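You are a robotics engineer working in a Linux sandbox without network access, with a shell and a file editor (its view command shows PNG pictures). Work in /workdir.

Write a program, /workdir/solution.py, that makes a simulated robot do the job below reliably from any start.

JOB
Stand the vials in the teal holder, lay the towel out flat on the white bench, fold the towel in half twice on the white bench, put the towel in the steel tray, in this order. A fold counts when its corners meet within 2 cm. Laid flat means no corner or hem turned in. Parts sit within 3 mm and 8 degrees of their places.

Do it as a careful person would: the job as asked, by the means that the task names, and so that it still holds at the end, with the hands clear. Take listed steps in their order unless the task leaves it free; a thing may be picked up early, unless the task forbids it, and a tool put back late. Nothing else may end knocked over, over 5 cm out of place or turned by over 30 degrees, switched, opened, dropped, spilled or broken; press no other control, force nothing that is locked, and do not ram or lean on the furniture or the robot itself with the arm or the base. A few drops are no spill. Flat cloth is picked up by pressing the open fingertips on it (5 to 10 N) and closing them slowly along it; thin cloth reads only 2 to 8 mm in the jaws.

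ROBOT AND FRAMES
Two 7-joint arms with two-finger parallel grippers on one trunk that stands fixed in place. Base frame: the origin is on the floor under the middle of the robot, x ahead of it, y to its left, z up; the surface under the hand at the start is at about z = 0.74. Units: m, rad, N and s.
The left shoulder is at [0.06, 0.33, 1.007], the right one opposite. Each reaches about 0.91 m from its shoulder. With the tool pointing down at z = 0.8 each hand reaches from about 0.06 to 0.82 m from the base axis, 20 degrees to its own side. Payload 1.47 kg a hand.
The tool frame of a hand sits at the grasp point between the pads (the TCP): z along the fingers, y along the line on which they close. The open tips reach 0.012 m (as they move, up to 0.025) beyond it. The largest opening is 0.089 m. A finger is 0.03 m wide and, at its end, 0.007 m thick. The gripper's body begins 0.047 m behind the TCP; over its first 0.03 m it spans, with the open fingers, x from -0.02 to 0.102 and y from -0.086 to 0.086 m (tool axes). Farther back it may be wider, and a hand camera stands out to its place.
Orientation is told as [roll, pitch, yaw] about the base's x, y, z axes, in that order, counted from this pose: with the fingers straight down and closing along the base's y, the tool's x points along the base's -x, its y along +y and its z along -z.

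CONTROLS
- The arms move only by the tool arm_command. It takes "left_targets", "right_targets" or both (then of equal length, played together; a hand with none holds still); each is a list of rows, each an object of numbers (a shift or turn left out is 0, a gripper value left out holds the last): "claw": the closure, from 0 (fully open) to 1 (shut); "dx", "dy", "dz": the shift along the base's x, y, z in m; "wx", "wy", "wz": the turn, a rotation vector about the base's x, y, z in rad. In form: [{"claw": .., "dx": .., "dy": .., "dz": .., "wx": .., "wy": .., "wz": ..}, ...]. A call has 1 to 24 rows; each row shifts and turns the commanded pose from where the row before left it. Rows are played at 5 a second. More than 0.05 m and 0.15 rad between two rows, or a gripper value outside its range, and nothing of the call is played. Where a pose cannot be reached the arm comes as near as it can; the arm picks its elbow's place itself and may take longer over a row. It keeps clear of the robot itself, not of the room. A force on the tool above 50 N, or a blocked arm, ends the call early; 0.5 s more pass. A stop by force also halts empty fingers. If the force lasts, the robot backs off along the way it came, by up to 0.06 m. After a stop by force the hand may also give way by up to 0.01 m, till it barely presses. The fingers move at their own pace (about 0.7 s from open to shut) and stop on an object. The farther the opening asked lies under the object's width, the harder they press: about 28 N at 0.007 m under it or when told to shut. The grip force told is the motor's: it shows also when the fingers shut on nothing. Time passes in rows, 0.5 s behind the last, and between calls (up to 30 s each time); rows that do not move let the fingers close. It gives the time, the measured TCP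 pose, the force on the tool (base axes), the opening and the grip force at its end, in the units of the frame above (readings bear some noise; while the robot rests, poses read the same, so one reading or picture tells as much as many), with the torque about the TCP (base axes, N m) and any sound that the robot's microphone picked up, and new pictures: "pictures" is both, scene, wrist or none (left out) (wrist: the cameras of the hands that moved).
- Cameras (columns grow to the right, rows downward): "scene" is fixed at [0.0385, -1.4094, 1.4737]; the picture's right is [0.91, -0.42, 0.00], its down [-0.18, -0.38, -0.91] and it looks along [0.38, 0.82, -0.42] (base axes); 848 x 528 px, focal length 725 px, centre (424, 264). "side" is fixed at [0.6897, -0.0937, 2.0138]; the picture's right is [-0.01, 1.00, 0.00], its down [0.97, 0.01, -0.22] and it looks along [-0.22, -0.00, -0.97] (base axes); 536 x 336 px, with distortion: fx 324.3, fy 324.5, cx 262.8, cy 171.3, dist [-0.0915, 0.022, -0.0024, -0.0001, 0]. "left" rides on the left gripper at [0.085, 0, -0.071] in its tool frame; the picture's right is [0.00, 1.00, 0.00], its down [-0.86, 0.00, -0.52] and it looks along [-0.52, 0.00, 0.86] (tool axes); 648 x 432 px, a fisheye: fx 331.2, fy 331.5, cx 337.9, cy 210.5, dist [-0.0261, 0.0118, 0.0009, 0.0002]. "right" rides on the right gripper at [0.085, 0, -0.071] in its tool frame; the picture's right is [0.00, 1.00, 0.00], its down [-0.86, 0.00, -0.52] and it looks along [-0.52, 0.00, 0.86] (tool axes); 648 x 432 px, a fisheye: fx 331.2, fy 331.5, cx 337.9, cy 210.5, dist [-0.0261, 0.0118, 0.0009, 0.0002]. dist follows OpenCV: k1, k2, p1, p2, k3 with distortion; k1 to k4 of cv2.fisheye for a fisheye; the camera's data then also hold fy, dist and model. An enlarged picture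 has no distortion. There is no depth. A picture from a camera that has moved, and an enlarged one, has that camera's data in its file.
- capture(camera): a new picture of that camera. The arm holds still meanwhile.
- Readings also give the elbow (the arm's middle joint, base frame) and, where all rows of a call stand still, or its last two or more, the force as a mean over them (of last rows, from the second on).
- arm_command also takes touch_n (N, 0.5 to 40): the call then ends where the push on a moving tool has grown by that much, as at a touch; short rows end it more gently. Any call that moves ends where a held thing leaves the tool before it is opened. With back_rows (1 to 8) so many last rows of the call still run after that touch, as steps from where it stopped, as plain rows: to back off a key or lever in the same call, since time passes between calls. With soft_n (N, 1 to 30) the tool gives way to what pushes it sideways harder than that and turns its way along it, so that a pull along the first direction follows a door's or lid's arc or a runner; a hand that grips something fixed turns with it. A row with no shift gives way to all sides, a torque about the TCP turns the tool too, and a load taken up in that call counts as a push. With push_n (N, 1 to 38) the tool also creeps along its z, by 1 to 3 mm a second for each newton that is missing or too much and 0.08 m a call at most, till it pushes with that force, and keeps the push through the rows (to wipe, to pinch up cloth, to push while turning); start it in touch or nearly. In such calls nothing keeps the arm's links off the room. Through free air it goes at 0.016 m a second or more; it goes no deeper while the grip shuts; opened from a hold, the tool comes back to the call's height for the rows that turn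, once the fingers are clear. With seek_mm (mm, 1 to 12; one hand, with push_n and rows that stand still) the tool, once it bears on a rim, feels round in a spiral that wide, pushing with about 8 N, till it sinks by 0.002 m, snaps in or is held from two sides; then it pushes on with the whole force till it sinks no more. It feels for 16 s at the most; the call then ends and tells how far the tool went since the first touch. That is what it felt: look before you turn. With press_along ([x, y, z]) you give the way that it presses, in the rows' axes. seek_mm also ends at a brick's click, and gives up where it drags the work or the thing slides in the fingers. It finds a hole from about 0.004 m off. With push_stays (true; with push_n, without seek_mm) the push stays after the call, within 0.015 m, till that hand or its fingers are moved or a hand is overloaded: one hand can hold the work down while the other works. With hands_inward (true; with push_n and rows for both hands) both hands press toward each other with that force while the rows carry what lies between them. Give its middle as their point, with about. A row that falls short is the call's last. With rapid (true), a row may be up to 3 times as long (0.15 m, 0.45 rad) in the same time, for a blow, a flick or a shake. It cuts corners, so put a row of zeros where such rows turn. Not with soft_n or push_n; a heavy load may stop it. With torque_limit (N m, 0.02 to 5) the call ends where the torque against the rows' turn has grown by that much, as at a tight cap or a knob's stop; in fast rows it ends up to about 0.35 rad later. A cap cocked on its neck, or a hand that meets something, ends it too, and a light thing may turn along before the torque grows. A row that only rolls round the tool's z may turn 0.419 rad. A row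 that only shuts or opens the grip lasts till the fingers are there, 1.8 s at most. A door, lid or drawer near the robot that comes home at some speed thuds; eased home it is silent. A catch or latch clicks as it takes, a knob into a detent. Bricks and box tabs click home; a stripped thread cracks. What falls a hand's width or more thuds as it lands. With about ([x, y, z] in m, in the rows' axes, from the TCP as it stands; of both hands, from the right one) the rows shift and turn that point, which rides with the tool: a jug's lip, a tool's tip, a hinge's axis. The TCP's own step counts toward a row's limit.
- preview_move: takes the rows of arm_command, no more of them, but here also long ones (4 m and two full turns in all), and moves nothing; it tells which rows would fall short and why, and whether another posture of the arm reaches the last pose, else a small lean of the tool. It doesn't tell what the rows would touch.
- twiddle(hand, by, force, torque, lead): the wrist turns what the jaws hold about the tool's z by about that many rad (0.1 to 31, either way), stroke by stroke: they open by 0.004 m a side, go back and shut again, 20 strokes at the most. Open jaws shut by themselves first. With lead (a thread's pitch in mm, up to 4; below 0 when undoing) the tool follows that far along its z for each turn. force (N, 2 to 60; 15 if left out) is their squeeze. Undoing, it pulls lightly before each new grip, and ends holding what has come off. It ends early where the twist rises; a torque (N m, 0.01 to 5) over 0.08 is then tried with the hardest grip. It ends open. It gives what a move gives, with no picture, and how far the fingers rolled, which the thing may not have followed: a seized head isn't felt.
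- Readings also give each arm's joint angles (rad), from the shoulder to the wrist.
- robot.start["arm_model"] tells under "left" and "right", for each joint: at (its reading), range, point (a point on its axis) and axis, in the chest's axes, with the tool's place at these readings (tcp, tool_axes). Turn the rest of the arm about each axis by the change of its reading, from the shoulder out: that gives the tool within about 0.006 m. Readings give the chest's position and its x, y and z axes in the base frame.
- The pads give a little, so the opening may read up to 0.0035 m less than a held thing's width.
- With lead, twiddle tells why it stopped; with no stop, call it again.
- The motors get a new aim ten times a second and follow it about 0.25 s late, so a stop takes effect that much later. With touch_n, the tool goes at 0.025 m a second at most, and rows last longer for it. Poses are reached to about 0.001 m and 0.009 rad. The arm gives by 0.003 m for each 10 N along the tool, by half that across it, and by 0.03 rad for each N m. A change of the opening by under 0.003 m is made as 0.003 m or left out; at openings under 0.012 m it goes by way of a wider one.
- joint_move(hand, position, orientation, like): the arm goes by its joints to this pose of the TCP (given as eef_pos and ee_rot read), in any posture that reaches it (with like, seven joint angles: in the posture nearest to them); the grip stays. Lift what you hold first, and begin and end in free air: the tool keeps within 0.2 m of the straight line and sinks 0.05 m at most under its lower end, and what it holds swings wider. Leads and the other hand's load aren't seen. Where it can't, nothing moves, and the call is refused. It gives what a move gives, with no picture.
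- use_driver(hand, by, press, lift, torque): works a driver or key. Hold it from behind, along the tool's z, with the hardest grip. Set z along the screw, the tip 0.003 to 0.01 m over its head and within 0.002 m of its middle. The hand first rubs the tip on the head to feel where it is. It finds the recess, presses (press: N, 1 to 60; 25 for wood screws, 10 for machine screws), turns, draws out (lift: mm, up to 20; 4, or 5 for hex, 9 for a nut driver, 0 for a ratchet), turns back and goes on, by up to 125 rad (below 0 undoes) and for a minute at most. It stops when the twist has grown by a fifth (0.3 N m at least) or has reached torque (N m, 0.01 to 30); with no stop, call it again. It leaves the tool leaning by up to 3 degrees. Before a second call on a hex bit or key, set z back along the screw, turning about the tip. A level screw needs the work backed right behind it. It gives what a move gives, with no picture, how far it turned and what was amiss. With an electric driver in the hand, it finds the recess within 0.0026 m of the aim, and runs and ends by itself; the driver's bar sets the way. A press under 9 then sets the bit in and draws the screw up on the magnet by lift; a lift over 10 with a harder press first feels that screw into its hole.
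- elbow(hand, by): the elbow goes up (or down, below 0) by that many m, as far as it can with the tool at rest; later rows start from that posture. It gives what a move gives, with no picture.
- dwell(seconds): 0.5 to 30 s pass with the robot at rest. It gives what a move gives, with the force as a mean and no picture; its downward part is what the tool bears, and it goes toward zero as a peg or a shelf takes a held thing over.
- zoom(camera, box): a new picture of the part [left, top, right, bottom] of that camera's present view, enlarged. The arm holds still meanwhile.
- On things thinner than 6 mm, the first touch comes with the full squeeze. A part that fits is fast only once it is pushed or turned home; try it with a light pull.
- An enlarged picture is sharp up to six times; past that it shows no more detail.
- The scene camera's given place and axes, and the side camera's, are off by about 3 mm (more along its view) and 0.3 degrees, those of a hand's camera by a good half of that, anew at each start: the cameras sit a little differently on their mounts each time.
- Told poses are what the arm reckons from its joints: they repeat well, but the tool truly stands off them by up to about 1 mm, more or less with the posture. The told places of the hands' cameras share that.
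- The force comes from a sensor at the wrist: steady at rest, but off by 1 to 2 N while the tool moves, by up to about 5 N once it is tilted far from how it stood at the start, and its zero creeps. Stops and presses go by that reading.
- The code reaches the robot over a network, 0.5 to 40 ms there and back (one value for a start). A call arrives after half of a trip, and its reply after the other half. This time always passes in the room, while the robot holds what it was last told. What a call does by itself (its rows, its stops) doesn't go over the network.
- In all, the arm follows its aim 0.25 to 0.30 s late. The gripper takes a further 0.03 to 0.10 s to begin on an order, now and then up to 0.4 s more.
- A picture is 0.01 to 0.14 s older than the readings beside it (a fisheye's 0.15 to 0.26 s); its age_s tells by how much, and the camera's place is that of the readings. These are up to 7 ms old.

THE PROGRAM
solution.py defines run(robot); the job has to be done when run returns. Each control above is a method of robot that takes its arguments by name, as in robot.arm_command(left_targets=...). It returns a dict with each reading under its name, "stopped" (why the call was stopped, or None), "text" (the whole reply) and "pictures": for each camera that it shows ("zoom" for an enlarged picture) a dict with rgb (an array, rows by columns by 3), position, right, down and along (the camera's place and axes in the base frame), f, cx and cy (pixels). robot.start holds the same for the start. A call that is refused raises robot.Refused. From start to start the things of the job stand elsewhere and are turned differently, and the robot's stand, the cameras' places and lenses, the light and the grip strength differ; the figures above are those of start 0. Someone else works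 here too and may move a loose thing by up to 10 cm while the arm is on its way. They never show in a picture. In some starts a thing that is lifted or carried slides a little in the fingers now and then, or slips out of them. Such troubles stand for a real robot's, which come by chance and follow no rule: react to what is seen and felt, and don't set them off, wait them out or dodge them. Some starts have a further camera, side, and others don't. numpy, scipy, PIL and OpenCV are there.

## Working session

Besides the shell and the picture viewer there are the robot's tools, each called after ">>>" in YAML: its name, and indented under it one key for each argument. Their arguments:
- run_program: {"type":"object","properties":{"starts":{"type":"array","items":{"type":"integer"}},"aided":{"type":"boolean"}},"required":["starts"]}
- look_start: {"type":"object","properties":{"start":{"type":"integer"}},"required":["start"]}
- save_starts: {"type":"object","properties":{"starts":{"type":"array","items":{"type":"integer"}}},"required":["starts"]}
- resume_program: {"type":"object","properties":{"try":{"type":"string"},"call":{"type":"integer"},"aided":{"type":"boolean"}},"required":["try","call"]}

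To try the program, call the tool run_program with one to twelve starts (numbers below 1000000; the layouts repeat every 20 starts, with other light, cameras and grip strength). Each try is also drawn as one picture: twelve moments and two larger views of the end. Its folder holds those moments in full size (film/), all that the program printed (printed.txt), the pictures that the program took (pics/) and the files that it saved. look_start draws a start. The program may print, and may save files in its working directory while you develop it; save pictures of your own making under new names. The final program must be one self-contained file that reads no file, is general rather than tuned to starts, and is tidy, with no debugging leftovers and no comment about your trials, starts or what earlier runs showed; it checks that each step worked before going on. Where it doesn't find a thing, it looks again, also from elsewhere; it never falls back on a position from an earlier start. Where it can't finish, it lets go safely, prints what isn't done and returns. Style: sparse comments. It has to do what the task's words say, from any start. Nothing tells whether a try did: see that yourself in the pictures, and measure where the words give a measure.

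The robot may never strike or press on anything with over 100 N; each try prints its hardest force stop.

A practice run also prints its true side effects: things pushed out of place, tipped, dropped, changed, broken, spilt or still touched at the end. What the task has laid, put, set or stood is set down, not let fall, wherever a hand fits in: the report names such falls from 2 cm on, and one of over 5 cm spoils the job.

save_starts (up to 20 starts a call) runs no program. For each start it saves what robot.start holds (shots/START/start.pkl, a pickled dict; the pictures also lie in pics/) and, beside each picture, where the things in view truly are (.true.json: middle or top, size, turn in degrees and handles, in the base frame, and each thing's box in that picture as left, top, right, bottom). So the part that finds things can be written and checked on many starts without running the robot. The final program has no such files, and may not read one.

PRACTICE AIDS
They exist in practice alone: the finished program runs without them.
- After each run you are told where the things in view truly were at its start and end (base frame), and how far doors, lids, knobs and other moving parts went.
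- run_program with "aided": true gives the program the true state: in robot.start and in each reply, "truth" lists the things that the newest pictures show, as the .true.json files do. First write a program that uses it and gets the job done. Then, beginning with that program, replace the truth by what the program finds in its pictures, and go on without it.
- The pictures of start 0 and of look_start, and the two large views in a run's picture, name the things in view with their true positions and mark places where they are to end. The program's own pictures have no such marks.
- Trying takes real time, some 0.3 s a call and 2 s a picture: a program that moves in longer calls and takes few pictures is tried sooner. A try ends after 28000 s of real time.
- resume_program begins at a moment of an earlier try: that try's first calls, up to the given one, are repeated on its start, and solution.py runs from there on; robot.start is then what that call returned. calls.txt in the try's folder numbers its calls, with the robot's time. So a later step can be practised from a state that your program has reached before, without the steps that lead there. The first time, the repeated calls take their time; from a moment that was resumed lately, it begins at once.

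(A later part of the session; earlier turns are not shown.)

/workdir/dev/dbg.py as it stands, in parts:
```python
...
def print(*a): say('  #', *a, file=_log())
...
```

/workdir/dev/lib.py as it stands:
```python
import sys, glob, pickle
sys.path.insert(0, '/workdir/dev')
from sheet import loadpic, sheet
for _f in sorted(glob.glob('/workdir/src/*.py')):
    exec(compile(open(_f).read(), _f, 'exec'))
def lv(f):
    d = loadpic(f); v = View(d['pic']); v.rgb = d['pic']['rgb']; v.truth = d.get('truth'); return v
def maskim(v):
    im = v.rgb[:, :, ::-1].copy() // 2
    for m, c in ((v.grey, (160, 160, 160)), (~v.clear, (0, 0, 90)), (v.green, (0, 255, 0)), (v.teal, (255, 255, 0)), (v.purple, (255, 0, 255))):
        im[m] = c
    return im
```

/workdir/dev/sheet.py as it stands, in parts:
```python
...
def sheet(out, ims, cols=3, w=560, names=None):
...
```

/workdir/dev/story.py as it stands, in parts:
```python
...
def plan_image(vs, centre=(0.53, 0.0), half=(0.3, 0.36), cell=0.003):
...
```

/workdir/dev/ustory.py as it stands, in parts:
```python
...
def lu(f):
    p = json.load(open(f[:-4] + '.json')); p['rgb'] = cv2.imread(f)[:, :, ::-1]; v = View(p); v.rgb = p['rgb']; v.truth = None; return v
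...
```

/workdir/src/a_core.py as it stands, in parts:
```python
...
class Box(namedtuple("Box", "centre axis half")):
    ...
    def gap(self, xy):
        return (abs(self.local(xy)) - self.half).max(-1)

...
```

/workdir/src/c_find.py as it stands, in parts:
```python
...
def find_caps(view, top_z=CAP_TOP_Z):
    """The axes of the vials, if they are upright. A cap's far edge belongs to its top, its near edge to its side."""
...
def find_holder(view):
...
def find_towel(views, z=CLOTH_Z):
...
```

>>> run_program:
  starts: [700,701,702,703,704,705,706,707,711,712,715,719]

```text
start 700: the program ran to its end; ended at 307 s after 169 calls; force stops 0; side effects: none; picture: runs/108_start700/film.png
truly, at the start (base frame, m): spore vial middle [0.261, 0.24, 0.774], turned -90.0 degrees; spore vial middle [0.261, 0.195, 0.774], turned -90.0 degrees; spore vial middle [0.261, 0.15, 0.774], turned -90.0 degrees; towel middle [0.473, 0.19, 0.761], its own corners [[0.473, 0.168, 0.741], [0.423, 0.067, 0.75], [0.546, 0.221, 0.741], [0.496, 0.336, 0.741]], 24% lying open; white bench top [0.543, -0.105, 0.74], turned -90.0 degrees; tray top [0.427, -0.415, 0.744], turned -90.0 degrees; measuring flask middle [0.809, 0.295, 0.845], turned -80.0 degrees; steel tray middle [0.409, -0.415, 0.76], turned -90.0 degrees
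truly, at the end (base frame, m): spore vial middle [0.284, -0.371, 0.774], turned -90.0 degrees; spore vial middle [0.283, -0.415, 0.774], turned -113.0 degrees; spore vial middle [0.284, -0.46, 0.774], turned -90.0 degrees; towel middle [0.424, -0.411, 0.747], its own corners [[0.338, -0.323, 0.749], [0.336, -0.329, 0.753], [0.342, -0.328, 0.745], [0.341, -0.322, 0.747]], 26% lying open; white bench top [0.543, -0.105, 0.74], turned -90.0 degrees; tray top [0.427, -0.415, 0.744], turned -90.0 degrees; steel tray middle [0.409, -0.415, 0.76], turned -90.0 degrees

start 701: the program ran to its end; ended at 333 s after 176 calls; force stops 0; side effects: none; picture: runs/108_start701/film.png
truly, at the start (base frame, m): spore vial middle [0.261, 0.34, 0.774], turned -90.0 degrees; spore vial middle [0.261, 0.295, 0.774], turned -90.0 degrees; spore vial middle [0.261, 0.25, 0.774], turned -90.0 degrees; towel middle [0.473, 0.29, 0.761], its own corners [[0.473, 0.268, 0.741], [0.423, 0.167, 0.75], [0.546, 0.321, 0.741], [0.496, 0.436, 0.741]], 24% lying open; white bench top [0.543, -0.005, 0.74], turned -90.0 degrees; tray top [0.427, -0.315, 0.744], turned -90.0 degrees
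truly, at the end (base frame, m): spore vial middle [0.284, -0.27, 0.774], turned -64.0 degrees; spore vial middle [0.283, -0.315, 0.774], turned -90.0 degrees; spore vial middle [0.285, -0.36, 0.774], turned -90.0 degrees; towel middle [0.431, -0.313, 0.747], its own corners [[0.344, -0.225, 0.75], [0.346, -0.231, 0.752], [0.346, -0.231, 0.745], [0.346, -0.227, 0.747]], 26% lying open; white bench top [0.543, -0.005, 0.74], turned -90.0 degrees; tray top [0.427, -0.315, 0.744], turned -90.0 degrees; steel tray middle [0.409, -0.315, 0.76], turned -90.0 degrees

start 702: the program ran to its end; ended at 350 s after 186 calls; force stops 0; side effects: none; picture: runs/108_start702/film.png
truly, at the start (base frame, m): spore vial middle [0.261, 0.34, 0.774], turned -90.0 degrees; spore vial middle [0.261, 0.295, 0.774], turned -90.0 degrees; spore vial middle [0.261, 0.25, 0.774], turned -90.0 degrees; towel middle [0.473, 0.29, 0.761], its own corners [[0.473, 0.268, 0.741], [0.423, 0.167, 0.75], [0.546, 0.321, 0.741], [0.496, 0.436, 0.741]], 24% lying open; white bench top [0.543, -0.005, 0.74], turned -90.0 degrees; tray top [0.427, -0.315, 0.744], turned -90.0 degrees; steel tray middle [0.409, -0.315, 0.76], turned -90.0 degrees
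truly, at the end (base frame, m): spore vial middle [0.283, -0.27, 0.774], turned -113.0 degrees; spore vial middle [0.283, -0.315, 0.774], turned -119.0 degrees; spore vial middle [0.284, -0.36, 0.774], turned -90.0 degrees; towel middle [0.429, -0.311, 0.747], its own corners [[0.342, -0.224, 0.752], [0.339, -0.231, 0.756], [0.347, -0.229, 0.745], [0.345, -0.227, 0.746]], 26% lying open; white bench top [0.543, -0.005, 0.74], turned -90.0 degrees; tray top [0.427, -0.315, 0.744], turned -90.0 degrees; steel tray middle [0.409, -0.315, 0.76], turned -90.0 degrees

start 703: the program ran to its end; ended at 361 s after 189 calls; force stops 0; side effects: none; picture: runs/108_start703/film.png
truly, at the start (base frame, m): spore vial middle [0.261, 0.34, 0.774], turned -90.0 degrees; spore vial middle [0.261, 0.295, 0.774], turned -90.0 degrees; spore vial middle [0.261, 0.25, 0.774], turned -90.0 degrees; towel middle [0.473, 0.29, 0.761], its own corners [[0.473, 0.268, 0.741], [0.423, 0.167, 0.75], [0.546, 0.321, 0.741], [0.496, 0.436, 0.741]], 24% lying open; white bench top [0.543, -0.005, 0.74], turned -90.0 degrees; tray top [0.427, -0.315, 0.744], turned -90.0 degrees; steel tray middle [0.409, -0.315, 0.76], turned -90.0 degrees
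truly, at the end (base frame, m): spore vial middle [0.284, -0.273, 0.774], turned -91.0 degrees; spore vial middle [0.285, -0.318, 0.774], turned -90.0 degrees; spore vial middle [0.285, -0.363, 0.774], turned -90.0 degrees; towel middle [0.427, -0.313, 0.747], its own corners [[0.334, -0.229, 0.75], [0.334, -0.234, 0.75], [0.341, -0.233, 0.745], [0.341, -0.231, 0.749]], 27% lying open; white bench top [0.543, -0.005, 0.74], turned -90.0 degrees; tray top [0.428, -0.316, 0.744], turned -90.0 degrees; steel tray middle [0.41, -0.317, 0.76], turned -90.0 degrees

start 704: the program ran to its end; ended at 352 s after 191 calls; force stops 0; side effects: none; picture: runs/108_start704/film.png
truly, at the start (base frame, m): spore vial middle [0.361, 0.24, 0.774], turned -90.0 degrees; spore vial middle [0.361, 0.195, 0.774], turned -90.0 degrees; spore vial middle [0.361, 0.15, 0.774], turned -90.0 degrees; towel middle [0.573, 0.19, 0.761], its own corners [[0.573, 0.168, 0.741], [0.523, 0.067, 0.75], [0.646, 0.221, 0.741], [0.596, 0.336, 0.741]], 24% lying open; white bench top [0.643, -0.105, 0.74], turned -90.0 degrees; tray top [0.527, -0.415, 0.744], turned -90.0 degrees; steel tray middle [0.509, -0.415, 0.76], turned -90.0 degrees
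truly, at the end (base frame, m): spore vial middle [0.384, -0.371, 0.774], turned -100.0 degrees; spore vial middle [0.384, -0.416, 0.774], turned -90.0 degrees; spore vial middle [0.384, -0.461, 0.774], turned -91.0 degrees; towel middle [0.524, -0.416, 0.747], its own corners [[0.44, -0.33, 0.752], [0.435, -0.335, 0.754], [0.44, -0.337, 0.745], [0.44, -0.329, 0.746]], 27% lying open; white bench top [0.643, -0.105, 0.74], turned -90.0 degrees; tray top [0.527, -0.415, 0.744], turned -90.0 degrees; steel tray middle [0.509, -0.415, 0.76], turned -90.0 degrees

start 705: the program ran to its end; ended at 310 s after 169 calls; force stops 0; side effects: none; picture: runs/108_start705/film.png
truly, at the start (base frame, m): spore vial middle [0.261, 0.24, 0.774], turned -90.0 degrees; spore vial middle [0.261, 0.195, 0.774], turned -90.0 degrees; spore vial middle [0.261, 0.15, 0.774], turned -90.0 degrees; towel middle [0.473, 0.19, 0.761], its own corners [[0.473, 0.168, 0.741], [0.423, 0.067, 0.75], [0.546, 0.221, 0.741], [0.496, 0.336, 0.741]], 24% lying open; white bench top [0.543, -0.105, 0.74], turned -90.0 degrees; tray top [0.427, -0.415, 0.744], turned -90.0 degrees; measuring flask middle [0.809, 0.295, 0.845], turned -80.0 degrees; steel tray middle [0.409, -0.415, 0.76], turned -90.0 degrees
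truly, at the end (base frame, m): spore vial middle [0.283, -0.37, 0.774], turned -89.0 degrees; spore vial middle [0.284, -0.415, 0.774], turned -89.0 degrees; spore vial middle [0.283, -0.46, 0.774], turned -89.0 degrees; towel middle [0.428, -0.414, 0.747], its own corners [[0.342, -0.326, 0.752], [0.341, -0.333, 0.754], [0.339, -0.335, 0.745], [0.341, -0.331, 0.746]], 26% lying open; white bench top [0.543, -0.105, 0.74], turned -90.0 degrees; tray top [0.427, -0.415, 0.744], turned -90.0 degrees; steel tray middle [0.409, -0.415, 0.76], turned -90.0 degrees

start 706: the program ran to its end; ended at 315 s after 167 calls; force stops 0; side effects: none; picture: runs/108_start706/film.png
truly, at the start (base frame, m): spore vial middle [0.311, 0.24, 0.774], turned -90.0 degrees; spore vial middle [0.311, 0.195, 0.774], turned -90.0 degrees; spore vial middle [0.311, 0.15, 0.774], turned -90.0 degrees; towel middle [0.523, 0.19, 0.761], its own corners [[0.523, 0.168, 0.741], [0.473, 0.067, 0.75], [0.596, 0.221, 0.741], [0.546, 0.336, 0.741]], 24% lying open; white bench top [0.593, -0.105, 0.74], turned -90.0 degrees; tray top [0.477, -0.415, 0.744], turned -90.0 degrees; steel tray middle [0.459, -0.415, 0.76], turned -90.0 degrees; measuring flask middle [0.859, 0.295, 0.845], turned -80.0 degrees
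truly, at the end (base frame, m): spore vial middle [0.334, -0.371, 0.774], turned -116.0 degrees; spore vial middle [0.334, -0.416, 0.774], turned -90.0 degrees; spore vial middle [0.334, -0.461, 0.774], turned -101.0 degrees; towel middle [0.478, -0.411, 0.747], its own corners [[0.391, -0.322, 0.748], [0.388, -0.329, 0.752], [0.396, -0.329, 0.745], [0.396, -0.323, 0.747]], 26% lying open; white bench top [0.593, -0.105, 0.74], turned -90.0 degrees; tray top [0.477, -0.415, 0.744], turned -90.0 degrees; steel tray middle [0.459, -0.415, 0.76], turned -90.0 degrees

start 707: the program ran to its end; ended at 355 s after 191 calls; force stops 0; side effects: none; picture: runs/108_start707/film.png
truly, at the start (base frame, m): spore vial middle [0.261, 0.34, 0.774], turned -90.0 degrees; spore vial middle [0.261, 0.295, 0.774], turned -90.0 degrees; spore vial middle [0.261, 0.25, 0.774], turned -90.0 degrees; towel middle [0.473, 0.29, 0.761], its own corners [[0.473, 0.268, 0.741], [0.423, 0.167, 0.75], [0.546, 0.321, 0.741], [0.496, 0.436, 0.741]], 24% lying open; white bench top [0.543, -0.005, 0.74], turned -90.0 degrees; tray top [0.427, -0.315, 0.744], turned -90.0 degrees; steel tray middle [0.409, -0.315, 0.76], turned -90.0 degrees; measuring flask middle [0.809, 0.395, 0.845], turned -80.0 degrees; measuring cylinder middle [0.809, 0.615, 0.865], turned -100.0 degrees
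truly, at the end (base frame, m): spore vial middle [0.28, -0.274, 0.774], turned -90.0 degrees; spore vial middle [0.28, -0.319, 0.774], turned -90.0 degrees; spore vial middle [0.281, -0.364, 0.774], turned -89.0 degrees; towel middle [0.418, -0.319, 0.747], its own corners [[0.332, -0.229, 0.75], [0.331, -0.238, 0.752], [0.338, -0.236, 0.745], [0.337, -0.231, 0.747]], 26% lying open; white bench top [0.543, -0.005, 0.74], turned -90.0 degrees; tray top [0.424, -0.317, 0.744], turned -89.0 degrees; steel tray middle [0.406, -0.317, 0.76], turned -89.0 degrees

start 711: the program ran to its end; ended at 336 s after 168 calls; force stops 0; side effects: none; picture: runs/108_start711/film.png
truly, at the start (base frame, m): spore vial middle [0.411, 0.29, 0.774], turned -90.0 degrees; spore vial middle [0.411, 0.245, 0.774], turned -90.0 degrees; spore vial middle [0.411, 0.2, 0.774], turned -90.0 degrees; towel middle [0.623, 0.24, 0.761], its own corners [[0.623, 0.218, 0.741], [0.573, 0.117, 0.75], [0.696, 0.271, 0.741], [0.646, 0.386, 0.741]], 24% lying open; white bench top [0.693, -0.055, 0.74], turned -90.0 degrees; tray top [0.577, -0.365, 0.744], turned -90.0 degrees; steel tray middle [0.559, -0.365, 0.76], turned -90.0 degrees
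truly, at the end (base frame, m): spore vial middle [0.433, -0.321, 0.774], turned -90.0 degrees; spore vial middle [0.433, -0.365, 0.774], turned -90.0 degrees; spore vial middle [0.433, -0.411, 0.774], turned -90.0 degrees; towel middle [0.574, -0.371, 0.748], its own corners [[0.486, -0.284, 0.75], [0.484, -0.289, 0.752], [0.492, -0.291, 0.745], [0.489, -0.288, 0.747]], 26% lying open; white bench top [0.693, -0.055, 0.74], turned -90.0 degrees; tray top [0.576, -0.365, 0.744], turned -90.0 degrees; steel tray middle [0.558, -0.365, 0.76], turned -90.0 degrees

start 712: the program ran to its end; ended at 352 s after 184 calls; force stops 0; side effects: none; picture: runs/108_start712/film.png
truly, at the start (base frame, m): spore vial middle [0.261, 0.24, 0.774], turned -90.0 degrees; spore vial middle [0.261, 0.195, 0.774], turned -90.0 degrees; spore vial middle [0.261, 0.15, 0.774], turned -90.0 degrees; towel middle [0.473, 0.19, 0.761], its own corners [[0.473, 0.168, 0.741], [0.423, 0.067, 0.75], [0.546, 0.221, 0.741], [0.496, 0.336, 0.741]], 24% lying open; white bench top [0.543, -0.105, 0.74], turned -90.0 degrees; tray top [0.427, -0.415, 0.744], turned -90.0 degrees; steel tray middle [0.409, -0.415, 0.76], turned -90.0 degrees
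truly, at the end (base frame, m): spore vial middle [0.284, -0.371, 0.774], turned -90.0 degrees; spore vial middle [0.285, -0.415, 0.774], turned -90.0 degrees; spore vial middle [0.284, -0.46, 0.774], turned -90.0 degrees; towel middle [0.426, -0.413, 0.747], its own corners [[0.339, -0.329, 0.758], [0.338, -0.333, 0.758], [0.339, -0.332, 0.745], [0.34, -0.328, 0.745]], 25% lying open; white bench top [0.543, -0.105, 0.74], turned -90.0 degrees; tray top [0.427, -0.415, 0.744], turned -90.0 degrees; steel tray middle [0.409, -0.415, 0.76], turned -90.0 degrees

start 715: the program ran to its end; ended at 341 s after 189 calls; force stops 0; side effects: none; picture: runs/108_start715/film.png
truly, at the start (base frame, m): spore vial middle [0.411, 0.29, 0.774], turned -90.0 degrees; spore vial middle [0.411, 0.245, 0.774], turned -90.0 degrees; spore vial middle [0.411, 0.2, 0.774], turned -90.0 degrees; towel middle [0.623, 0.24, 0.761], its own corners [[0.623, 0.218, 0.741], [0.573, 0.117, 0.75], [0.696, 0.271, 0.741], [0.646, 0.386, 0.741]], 24% lying open; white bench top [0.693, -0.055, 0.74], turned -90.0 degrees; tray top [0.577, -0.365, 0.744], turned -90.0 degrees; steel tray middle [0.559, -0.365, 0.76], turned -90.0 degrees
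truly, at the end (base frame, m): spore vial middle [0.433, -0.32, 0.774], turned -90.0 degrees; spore vial middle [0.434, -0.364, 0.774], turned -91.0 degrees; spore vial middle [0.433, -0.41, 0.774], turned -101.0 degrees; towel middle [0.571, -0.366, 0.747], its own corners [[0.481, -0.284, 0.748], [0.48, -0.29, 0.753], [0.484, -0.288, 0.745], [0.481, -0.284, 0.746]], 26% lying open; white bench top [0.693, -0.055, 0.74], turned -90.0 degrees; tray top [0.577, -0.365, 0.744], turned -90.0 degrees; steel tray middle [0.559, -0.365, 0.76], turned -90.0 degrees

start 719: the program ran to its end; ended at 363 s after 191 calls; force stops 0; side effects: none; picture: runs/108_start719/film.png
truly, at the start (base frame, m): spore vial middle [0.311, 0.39, 0.774], turned -90.0 degrees; spore vial middle [0.311, 0.345, 0.774], turned -90.0 degrees; spore vial middle [0.311, 0.3, 0.774], turned -90.0 degrees; towel middle [0.523, 0.34, 0.761], its own corners [[0.523, 0.318, 0.741], [0.473, 0.217, 0.75], [0.596, 0.371, 0.741], [0.546, 0.486, 0.741]], 24% lying open; white bench top [0.593, 0.045, 0.74], turned -90.0 degrees; tray top [0.477, -0.265, 0.744], turned -90.0 degrees; steel tray middle [0.459, -0.265, 0.76], turned -90.0 degrees; funnel lid middle [0.324, 0.775, 0.752], turned -90.0 degrees
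truly, at the end (base frame, m): spore vial middle [0.331, -0.218, 0.774], turned -90.0 degrees; spore vial middle [0.331, -0.263, 0.774], turned -90.0 degrees; spore vial middle [0.331, -0.308, 0.774], turned -90.0 degrees; towel middle [0.472, -0.263, 0.747], its own corners [[0.387, -0.175, 0.752], [0.384, -0.182, 0.754], [0.388, -0.179, 0.745], [0.387, -0.177, 0.747]], 26% lying open; white bench top [0.593, 0.045, 0.74], turned -90.0 degrees; tray top [0.474, -0.264, 0.744], turned -90.0 degrees; steel tray middle [0.456, -0.264, 0.76], turned -90.0 degrees
```

```bash
cd /workdir; cp solution.py old/solution108.py; PACK=1 COLS=10 python3 dev/ustory.py runs/108*; ls runs/108_start707 runs/108_start707/film; sed -n 1,8p runs/108_start707/calls.txt; cat runs/108_start707/printed.txt | head
```

```text
700 84 sh0.470 [332 259 318 154] r16 m50 | 700 110 sh0.962 [353 344 358 352] r3 m9 | 700 161 sh0.260 [181 179 189 182] r2 m4 | 700 201 sh0.256 [177 180 185 183] r1 m4 | 
701 93 sh0.502 [243 310  90 274] r39 m27 | 701 121 sh0.963 [359 352 348 349] r4 m9 | 701 170 sh0.252 [179 180 179 181] r2 m5 | 701 210 sh0.247 [182 180 178 173] r3 m4 | 
702 84 sh0.455 [289 223 443 195] r34 m63 | 702 111 sh0.937 [350 346 352 341] r5 m10 | 702 133 sh0.961 [354 355 356 342] r4 m9 | 702 182 sh0.251 [178 176 182 184] r3 m5 | 702 223 sh0.247 [178 169 189 179] r3 m8 | 
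703 86 sh0.480 [229 224 389 207] r40 m57 | 703 113 sh0.933 [345 342 350 350] r4 m12 | 703 136 sh0.960 [354 351 353 347] r2 m7 | 703 186 sh0.257 [179 179 190 180] r2 m7 | 703 226 sh0.253 [187 182 178 177] r1 m6 | 
704 113 sh0.471 [222 330  86 310] r18 m50 | 704 139 sh0.964 [356 353 351 348] r3 m7 | 704 188 sh0.256 [180 178 186 182] r2 m5 | 704 227 sh0.258 [185 182 179 182] r3 m6 | 
705 84 sh0.497 [241 325 126 286] r20 m50 | 705 110 sh0.972 [357 355 352 350] r3 m8 | 705 160 sh0.253 [180 182 180 178] r3 m5 | 705 201 sh0.258 [183 179 183 182] r2 m3 | 
706 84 sh0.454 [192 309  68 298] r15 m45 | 706 110 sh0.960 [350 352 352 350] r2 m7 | 706 160 sh0.254 [175 181 186 181] r2 m6 | 706 200 sh0.260 [178 180 190 183] r1 m8 | 
707 88 sh0.449 [163 330   7 347] r19 m45 | 707 114 sh0.940 [340 352 355 346] r7 m9 | 707 136 sh0.943 [353 345 348 349] r7 m9 | 707 185 sh0.251 [175 183 186 174] r2 m5 | 707 226 sh0.242 [188 173 177 167] r2 m5 | 
711 86 sh0.488 [192 307  33 310] r17 m30 | 711 113 sh0.951 [353 355 345 346] r4 m8 | 711 163 sh0.243 [182 174 175 176] r3 m5 | 711 202 sh0.257 [186 181 179 180] r2 m9 | 
712 85 sh0.460 [334 251 285 158] r17 m38 | 712 108 sh0.945 [353 351 347 342] r5 m7 | 712 130 sh0.960 [355 351 354 346] r3 m7 | 712 179 sh0.249 [180 177 179 180] r2 m4 | 712 219 sh0.254 [182 177 182 181] r2 m4 | 
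715 109 sh0.443 [273 263 219 193] r14 m39 | 715 136 sh0.968 [352 353 354 351] r2 m7 | 715 185 sh0.250 [180 179 182 177] r3 m5 | 715 224 sh0.257 [184 180 180 181] r3 m4 | 
719 89 sh0.545 [289 316 202 243] r25 m48 | 719 117 sh0.938 [353 340 348 346] r4 m7 | 719 139 sh0.958 [351 352 348 354] r4 m7 | 719 188 sh0.248 [178 178 179 179] r2 m3 | 719 226 sh0.243 [184 179 177 167] r3 m9 | 
runs/108_start707:
calls.txt
film
film.png
pics
printed.txt
solution.py

runs/108_start707/film:
00_0s.png
01_18s.png
02_46s.png
03_65s.png
04_84s.png
05_110s.png
06_141s.png
07_169s.png
08_202s.png
09_243s.png
10_304s.png
11_355s.png
1 2.0 s arm_command
2 5.4 s arm_command
3 6.7 s arm_command
4 6.7 s capture
5 6.8 s capture
6 9.7 s arm_command
7 12.3 s joint_move
8 15.9 s arm_command
```

View /workdir/view/s.png

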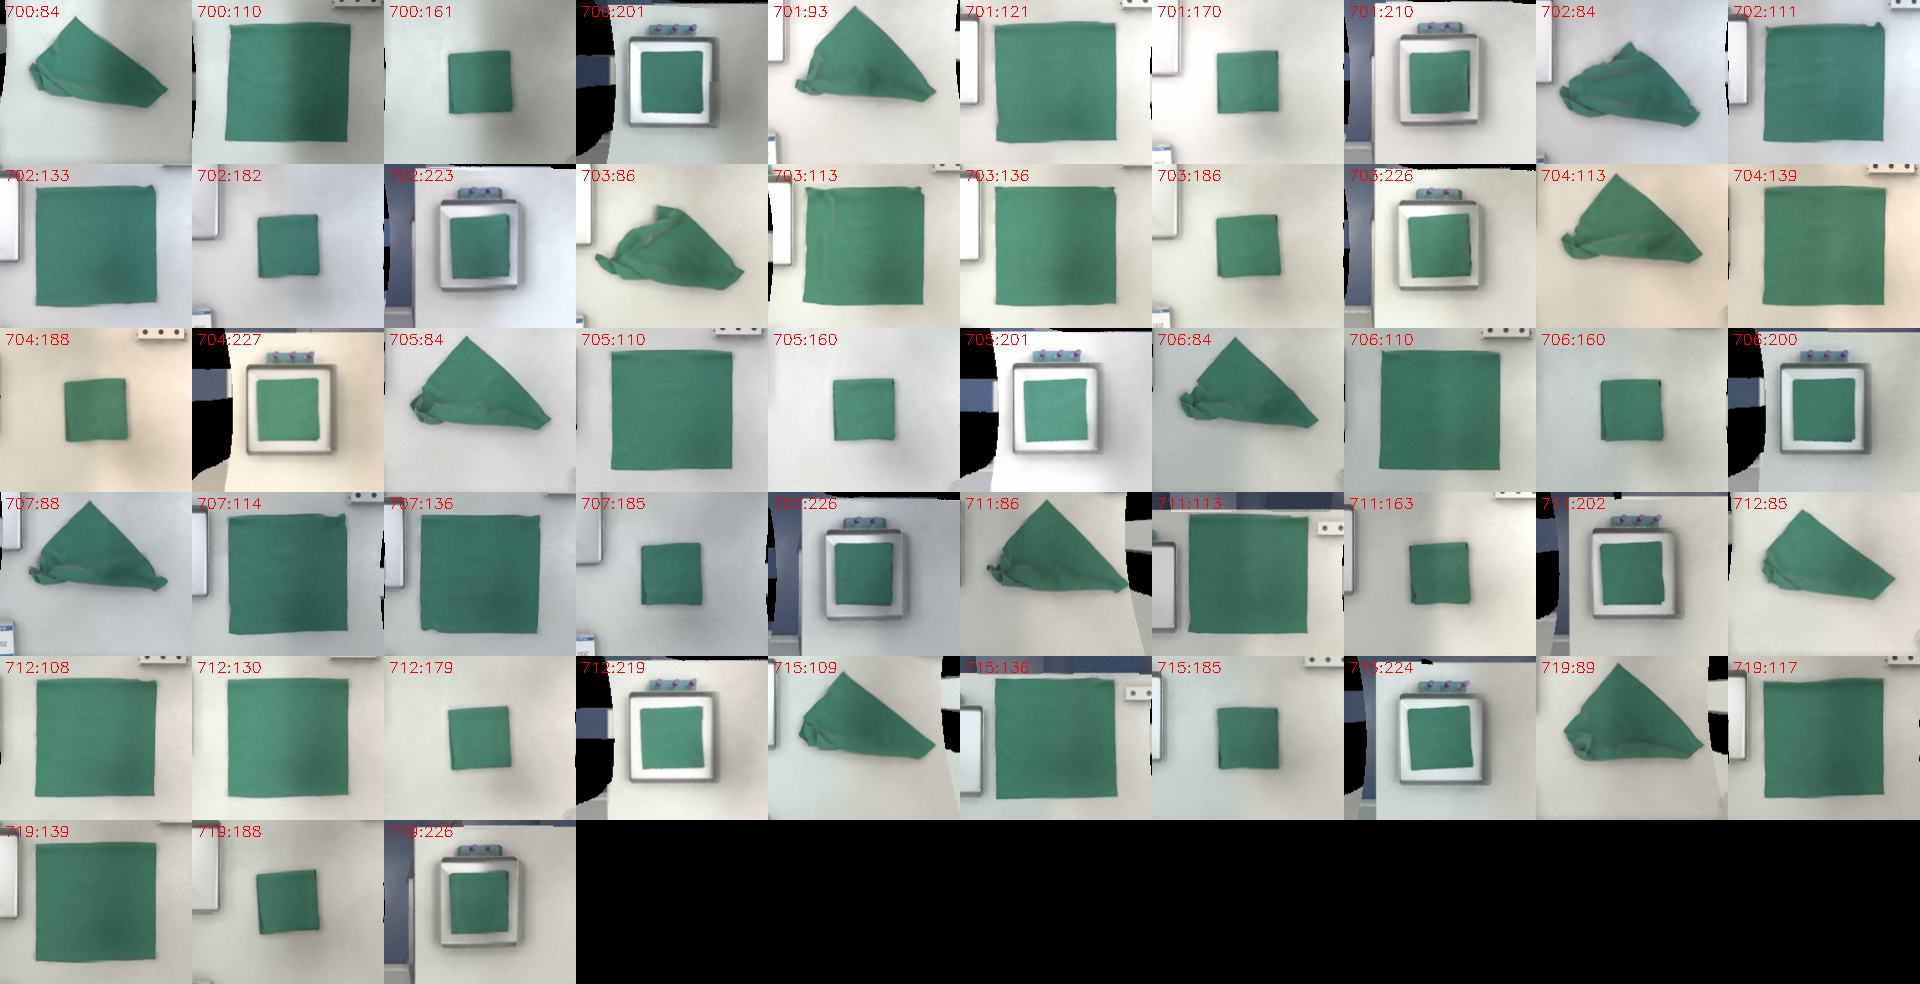

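```bash
cd /workdir; cmp solution.py old/solution108.py && echo same; cat dev/story.py | head -40; cat dev/sheet.py; python3 - <<'E'
import re,glob
# tray positions in aided runs: when does it move
for d in sorted(glob.glob('runs/085*')+glob.glob('runs/093*')+glob.glob('runs/107*')):
    t=open(d+'/log.txt').read()
    print(d[-12:], re.findall(r'strip place (.*)',t)[:1], re.findall(r'tray seen (\[.*?\])',t))
E
```

```text
same
# story.py run-dirs : one row per run of plan-view mosaics at each two-camera look, with true corners
exec(open('/workdir/dev/lib.py').read())
import re, os
def plan_image(vs, centre=(0.53, 0.0), half=(0.3, 0.36), cell=0.003):
    g = grid(np.array(centre), along(0.0), half, cell); tot = 0; w = 1e-9
    for v in vs:
        c = v.sample(np.dstack([v.rgb, v.clear]), g, CLOTH_Z); n = (((g - v.origin[:2]) ** 2).sum(2) + 0.05) ** -8 * (c[..., 3] > 0.99)
        tot = tot + c[..., :3] * n[..., None]; w = w + n
    im = np.uint8(np.clip(255 * (tot / w[..., None] / 255) ** 0.75, 0, 255))[:, :, ::-1].copy()
    for t in vs[-1].truth or []:
        if t['name'] == 'towel':
            for i, p in enumerate(t['own_corners']):
                q = np.rint((p[:2] - g[0, 0]) / cell).astype(int); cv2.circle(im, (q[1], q[0]), 2, [(0,0,255),(255,0,0),(0,255,255),(255,0,255)][i], -1)
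    return im
def looks(d):
    fs = sorted(glob.glob(d + '/p*_left.pkl')); out = []
    for f in fs:
        n = int(re.search(r'p(\d+)_left', f).group(1)); g = '%s/p%03d_right.pkl' % (d, n + 1)
        if os.path.exists(g) and pickle.load(open(f, 'rb'))['pic']['position'][2] > 1.1: out.append((n, f, g))
    return out
if __name__ == '__main__':
    skip = int(os.environ.get('SKIP', 1)); cols = int(os.environ.get('COLS', 8)); ims = []; names = []
    for d in sys.argv[1:]:
        L = looks(d)[skip:][:int(os.environ.get('MAX', 99))]
        for n, f, g in L:
            vs = [lv(f), lv(g)]; c = find_towel(vs)
            ims.append(plan_image(vs, c.box.centre if c else (0.5, 0), (0.24, 0.28), 0.56 / (1920 // cols))); names.append(d.split('start')[-1] + ':%d' % (n + 1))
        while len(ims) % cols and not os.environ.get('PACK'): ims.append(np.zeros((9, 90, 3), np.uint8)); names.append('')
    sheet('/workdir/view/s.png', ims, cols, 1920 // cols, names)
import sys, cv2, pickle, numpy as np
def loadpic(f):
    d=pickle.load(open(f,'rb'))
    if 'png' in d['pic']: d['pic']['rgb']=cv2.imdecode(d['pic'].pop('png'),1)
    return d
def load(f):
    if f.endswith('.pkl'):
        return np.uint8(255*(loadpic(f)['pic']['rgb'][:,:,::-1]/255.)**0.65).copy()
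    return cv2.imread(f)
def sheet(out, ims, cols=3, w=560, names=None):
    cells=[]
    for i,im in enumerate(ims):
        s=w/im.shape[1]; im=cv2.resize(im,None,fx=s,fy=s,interpolation=cv2.INTER_AREA)[:, :w]
        if names: cv2.putText(im,names[i],(4,16),0,0.5,(0,0,255),1)
        cells.append(im)
    rows=[]
    for i in range(0,len(cells),cols):
        cs=cells[i:i+cols]; h=max(c.shape[0] for c in cs)
        row=np.zeros((h,w*cols,3),np.uint8)
        for j,c in enumerate(cs): row[:c.shape[0],j*w:j*w+c.shape[1]]=c
        rows.append(row)
    cv2.imwrite(out,np.vstack(rows))
if __name__=='__main__':
    cols=int(sys.argv[1]); w=int(sys.argv[2]); fs=sys.argv[3:]
    sheet('/workdir/view/s.png',[load(f) for f in fs],cols,w,[f.split('/')[-1][:-4] for f in fs])
085_start544 ['[0.5   0.004] [1. 0.]'] ['[ 0.5239 -0.4161]', '[ 0.5239 -0.4161]']
085_start580 ['[0.49 0.01] [1. 0.]'] ['[ 0.4293 -0.4191]', '[ 0.4293 -0.4191]']
085_start581 ['[0.49 0.01] [1. 0.]'] ['[ 0.427  -0.3143]', '[ 0.427  -0.3143]']
085_start583 ['[0.49 0.01] [1. 0.]'] ['[ 0.4256 -0.3152]', '[ 0.4256 -0.3152]']
085_start584 ['[0.502 0.002] [1. 0.]'] ['[ 0.5299 -0.4149]', '[ 0.5299 -0.4149]']
085_start586 ['[0.49  0.006] [1. 0.]'] ['[ 0.4779 -0.4131]', '[ 0.4779 -0.4131]']
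085_start591 ['[0.548 0.01 ] [1.     0.0091]'] ['[ 0.58   -0.3618]', '[ 0.58   -0.3618]']
085_start595 ['[0.552 0.01 ] [0.9999 0.0152]'] ['[ 0.5738 -0.3682]', '[ 0.5738 -0.3682]']
085_start599 ['[0.49  0.058] [0.9998 0.0213]'] ['[ 0.4769 -0.2679]', '[ 0.4769 -0.2679]']
085_start604 ['[0.504 0.004] [1. 0.]'] ['[ 0.5307 -0.4204]', '[ 0.5307 -0.4204]']
085_start611 ['[0.548 0.01 ] [1.     0.0091]'] ['[ 0.5718 -0.3665]', '[ 0.5718 -0.3665]']
085_start619 ['[0.49  0.058] [0.9998 0.0213]'] ['[ 0.4756 -0.2642]', '[ 0.4756 -0.2642]']
093_start620 ['[0.49 0.01] [1. 0.]'] ['[ 0.4246 -0.4191]', '[ 0.4246 -0.4191]']
093_start621 ['[0.49 0.01] [1. 0.]'] ['[ 0.4267 -0.3166]', '[ 0.4267 -0.3166]']
093_start622 ['[0.49 0.01] [1. 0.]'] ['[ 0.4266 -0.3159]', '[ 0.4266 -0.3159]']
093_start624 ['[0.5   0.002] [1. 0.]'] []
093_start625 ['[0.49 0.01] [1. 0.]'] ['[ 0.4306 -0.4146]', '[ 0.4306 -0.4146]']
093_start626 ['[0.49  0.004] [1. 0.]'] ['[ 0.4744 -0.4199]', '[ 0.4744 -0.4199]']
093_start628 [] []
093_start631 ['[0.546 0.018] [0.9997 0.0228]'] ['[ 0.576  -0.3668]', '[ 0.576  -0.3668]']
093_start635 ['[0.548 0.01 ] [1.     0.0091]'] ['[ 0.5785 -0.3661]', '[ 0.5785 -0.3661]']
093_start639 ['[0.49 0.06] [0.9996 0.0266]'] ['[ 0.4767 -0.2644]', '[ 0.4767 -0.2644]']
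093_start644 ['[0.5 0. ] [1. 0.]'] ['[ 0.5273 -0.4144]', '[ 0.5273 -0.4144]']
093_start659 ['[0.49 0.06] [0.9996 0.0266]'] ['[ 0.4764 -0.2648]', '[ 0.4764 -0.2648]']
107_start660 ['[0.49 0.01] [1. 0.]'] ['[ 0.4247 -0.4208]', '[ 0.4247 -0.4208]']
107_start661 ['[0.49 0.01] [1. 0.]'] ['[ 0.4293 -0.3158]', '[ 0.4293 -0.3158]']
107_start662 ['[0.49 0.01] [1. 0.]'] ['[ 0.4322 -0.3154]', '[ 0.4322 -0.3154]']
107_start664 [] []
107_start666 ['[0.49  0.004] [1. 0.]'] ['[ 0.48   -0.4159]', '[ 0.48   -0.4159]']
107_start668 ['[0.49 0.01] [1. 0.]'] ['[ 0.4267 -0.4186]', '[ 0.4267 -0.4186]']
107_start671 ['[0.548 0.01 ] [1.     0.0091]'] ['[ 0.5773 -0.3652]', '[ 0.5773 -0.3652]']
107_start675 ['[0.546 0.01 ] [1.    0.006]'] ['[ 0.5776 -0.3639]', '[ 0.5776 -0.3639]']
107_start679 [] []
107_start684 ['[0.502 0.006] [1. 0.]'] ['[ 0.5253 -0.4141]', '[ 0.5253 -0.4141]']
107_start691 ['[0.546 0.01 ] [1.    0.006]'] ['[ 0.5768 -0.3677]', '[ 0.5768 -0.3677]']
107_start699 ['[0.49  0.056] [0.9999 0.0161]'] ['[ 0.4754 -0.2687]', '[ 0.4754 -0.2687]']
```

```bash
cd /workdir; cat dev/dbg.py; sed -n 150,191p runs/108_start707/calls.txt | tr '\n' ';'
```

```text
import time as _time, json as _json
_L = []
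def _log():
    if not _L: _L.append(open('log.txt', 'w', buffering=1))
    return _L[0]
say = print
def print(*a): say('  #', *a, file=_log())
class Spy:
    def __init__(s, robot):
        s._r = robot; s.start = robot.start; s.Refused = robot.Refused; s.n = 0; s.truth = robot.start.get('truth'); s.t0 = _time.time()
        if 'left_eef_pos' not in s.start:
            s.start = dict(s.start, **{k: v for k, v in robot.dwell(seconds=0.5).items() if k != 'pictures'}); s.n = 1
        s.log = _log(); s.pic = 0; s.limit = 1e9
    def towel(s):
        for t in s.truth or []:
            if t['name'] == 'towel': return t
    def corners(s): return np.array(s.towel()['own_corners'])
    def __getattr__(s, name):
        f = getattr(s._r, name)
        def g(**kw):
            if _time.time() - s.t0 > s.limit: raise Failed('dev time limit')
            t = _time.time(); r = f(**kw); s.n += 1
            if r.get('truth'): s.truth = r['truth']
            line = '%d %s %.0fs' % (s.n, name, _time.time() - t)
            if 'clock' in r:
                line += ' t=%.1f' % r['clock']
                for h in HANDS:
                    if h + '_targets' in kw or name != 'arm_command':
                        line += ' %s n%d %s r%s F%s w%.4f g%.0f j7 %.2f' % (h[0].upper(), len(kw.get(h + '_targets', [])), r[h + '_eef_pos'], [round(v, 2) for v in r[h + '_ee_rot']], r[h + '_force'], r[h + '_grip_width'], r[h + '_grip_force'], r[h + '_joint angles'][6])
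                line += ' ' + str({k: v for k, v in kw.items() if 'targets' not in k} or '')
                extra = [l for l in r['text'].split('\n') if not l.startswith(('left_', 'right_', 'chest', 'clock', 'left joints', 'right joints', 'stops so far'))]
                if extra: line += ' !! ' + ' | '.join(extra)[:300]
            else:
                line += ' ' + str({k: v for k, v in kw.items() if 'targets' not in k})
                if name == 'preview_move': line += r['text'][:400]
            for c, p in (r.get('pictures') or {}).items():
                import pickle
                q = dict(p); q['png'] = cv2.imencode('.png', q.pop('rgb'))[1]
                pickle.dump(dict(pic=q, truth=r.get('truth')), open('p%03d_%s.pkl' % (s.n, c), 'wb'))
                tw = [t for t in r.get('truth') or [] if t['name'] == 'towel']
                if tw: line += ' %s open %s top %s' % (tw[0]['own_corners'], tw[0]['lies_open'], tw[0]['top_z'])
            s.log.write(line.replace(', ', ',') + '\n')
            return r
        return g

CYCLES = 4; ONCE = True; VARIANT = 9; FOLD_LEAN = 0.4; SWEEP = 0.0; PEEK = ()
def note(t):
    tw = t.arms.robot.towel()
    if tw:
        c = np.array(tw['own_corners']); d = [norm(c[i] - c[j]) for i in range(4) for j in range(i)]
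        print('  TRUE n%d open %.2f top %.3f' % (t.arms.robot.n, tw['lies_open'], tw['top_z']), tw['own_corners'], 'd', (np.sort(d) * 1000).round().astype(int).tolist())
_scene = []
def peek(t, what):
    if what not in PEEK: return
    a = t.arms
    if what in ('hang', 'lying'):
        if not _scene: _scene.append(View(a.robot.start['pictures']['scene']) if 'scene' in (a.robot.start.get('pictures') or {}) else a.look('scene'))
        v = _scene[0]; p = (a.tips('left') + a.tips('right')) / 2; p[2] = (p[2] + .74) / 2
        R = max(0.15, 0.6 * norm(a.tips('left') - a.tips('right')), p[2] - .7)
        if what == 'lying': p = at(t.cloth.box.centre, .75); R = t.cloth.box.half.max() * 1.25
        u = v.project(p); k = R * v.focal[0] / norm(p - v.origin)
        try: a.zoom('scene', [max(0, u[0] - 1.2 * k), max(0, u[1] - k), min(v.level.shape[1], u[0] + 1.2 * k), min(v.level.shape[0], u[1] + k)])
        except a.robot.Refused: pass
    if what == 'raised':
        u = _scene[0].project(a.tips('right') + [.03, .04, -0.02]); a.zoom('scene', [u[0] - 54, u[1] - 40, u[0] + 54, u[1] + 40])
    elif 'end' in PEEK:
        if not _scene: _scene.append(a.look('scene'))
        u = _scene[0].project(a.tips('right') - [0, 0, 0.005]); a.zoom('scene', [u[0] - 24, u[1] - 24, u[0] + 24, u[1] + 24])
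        a.zoom('right', [338 - 60, 255 - 70, 338 + 60, 255 + 50])
    elif what in ('scooped', 'turned', 'entry', 'pat'): a.zoom('left', [338 - 200, 255 - 120, 338 + 200, 255 + 130])
    elif what not in ('hang', 'lying'):
        for h in HANDS: a.zoom(h, [338 - 150, 255 - 150, 338 + 150, 255 + 50])
    print('  peek', what, a.robot.n, [a.width(h) for h in HANDS]); note(t)

def setup(robot, ox=0.0, oy=0.0):
    """For resumed tries: the known furniture by hand."""
    np.set_printoptions(precision=4, suppress=True, legacy='1.25')
    r = Spy(robot); a = Arms(r); b = Bench(a); o = np.array([ox, oy])
    b.holder = Box(o + [.284, -.415], along(np.pi / 2), HOLDER_HALF); b.tray = Box(o + [.427, -.415], along(0), np.full(2, TRAY_HALF)); b.rack = Box(o + [.261, .195], along(np.pi / 2), RACK_HALF)
    t = Towel.__new__(Towel); t.arms = a; t.bench = b; t.cloth = None; t.shunned = []; t.doubled = False; t.fingers = Fingers(a); t.to_do = list(TOWEL_STEPS); t.held_hem = -AHEAD
    b.clutter = Box(o + [.543, -.105], along(0), np.array([.334, .489])).gap(PLAN) > 0
    return r, a, b, t

def shot(a, cam, p, R):
    v = _views.get(cam)
    if v is None: v = _views[cam] = a.look(cam)
    u = v.project(p); k = R * v.focal[0] / norm(p - v.origin); H, W = v.level.shape
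    a.zoom(cam, [max(0, u[0] - 1.25 * k), max(0, u[1] - k), min(W, u[0] + 1.25 * k), min(H, u[1] + k)])
_views = {}

150 278.9 s arm_command;151 281.4 s arm_command;152 282.4 s arm_command;153 282.4 s capture;154 282.4 s capture;155 285.4 s arm_command;156 285.4 s capture;157 286.9 s arm_command;158 287.7 s arm_command;159 288.4 s arm_command;160 289.6 s arm_command;161 290.5 s arm_command;162 291.5 s arm_command;163 297.0 s arm_command;164 298.5 s arm_command;165 299.7 s arm_command;166 301.2 s arm_command;167 301.2 s capture;168 304.4 s joint_move;169 305.8 s arm_command;170 307.5 s arm_command;171 309.3 s arm_command;172 313.2 s arm_command;173 314.8 s arm_command;174 316.1 s arm_command;175 318.2 s arm_command;176 320.4 s arm_command;177 321.5 s arm_command;178 329.7 s arm_command;179 331.9 s arm_command;180 334.2 s arm_command;181 334.2 s capture;182 339.6 s arm_command;183 340.7 s arm_command;184 342.8 s arm_command;185 342.9 s capture;186 347.0 s arm_command;187 349.2 s arm_command;188 352.9 s arm_command;189 354.9 s joint_move;190 354.9 s capture;191 354.9 s capture;
```

```bash
cd /workdir; cat > /tmp/h.py <<'E'
import sys; sys.argv=['x']
exec(open('/workdir/dev/ustory.py').read())
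for s in (707,703,719,701):
    d='runs/108_start%d'%s; print(s)
    for f in sorted(glob.glob(d+'/pics/*_left.png')+glob.glob(d+'/pics/*_right.png')):
        v=lu(f)
        if v.origin[2]<1.05: continue
        h=find_holder(v)
        if h:
            caps=[c for c in find_caps(v) if h.gap(c)<0]
            print('  ',os.path.basename(f),v.origin.round(2),h.centre.round(4),np.mean(caps,0).round(4) if len(caps)==3 else None)
ims=[];names=[]
for s,n in ((707,135),(702,132),(711,112),(719,138)):
    d='runs/108_start%d'%s; vs=[lu('%s/pics/%03d_left.png'%(d,n)),lu('%s/pics/%03d_right.png'%(d,n+1))]; c=find_towel(vs)
    ims.append(plan_image(vs,c.box.centre,(.21,.21),.0006)); names.append(str(s))
sheet('/workdir/view/s.png',ims,2,700,names)
E
python3 /tmp/h.py
```

```text
707
   005_left.png [0.23 0.22 1.22] [ 0.2882 -0.3097] None
   006_right.png [ 0.23 -0.22  1.22] [ 0.2834 -0.3173] None
   055_left.png [0.23 0.22 1.22] [ 0.2848 -0.3122] None
   056_right.png [ 0.23 -0.22  1.22] [ 0.28   -0.3213] [ 0.2796 -0.3209]
703
   000_left.png [0.29 0.27 1.17] [ 0.2885 -0.2983] None
   000_right.png [ 0.3  -0.06  1.15] [ 0.2821 -0.3118] None
   002_left.png [0.23 0.22 1.22] [ 0.2874 -0.3054] None
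   003_right.png [ 0.23 -0.22  1.22] [ 0.283 -0.315] None
   053_left.png [0.23 0.22 1.22] [ 0.287  -0.3063] [ 0.2864 -0.3091]
   054_right.png [ 0.23 -0.22  1.22] [ 0.2847 -0.316 ] [ 0.2834 -0.3163]
719
   000_right.png [0.38 0.   1.11] [ 0.3342 -0.267 ] None
   005_left.png [0.23 0.22 1.22] [ 0.3355 -0.2648] None
   006_right.png [ 0.23 -0.22  1.22] [ 0.3354 -0.2672] None
   055_left.png [0.23 0.22 1.22] [ 0.33   -0.2581] [ 0.3278 -0.2577]
   056_right.png [ 0.23 -0.22  1.22] [ 0.3311 -0.2649] [ 0.3316 -0.2646]
701
   005_left.png [0.23 0.22 1.22] [ 0.2838 -0.3144] None
   006_right.png [ 0.23 -0.22  1.22] [ 0.2864 -0.3174] None
   053_left.png [0.22 0.22 1.22] [ 0.2832 -0.3148] [ 0.2825 -0.3168]
   054_right.png [ 0.23 -0.22  1.22] [ 0.2866 -0.3188] [ 0.2856 -0.3185]
```

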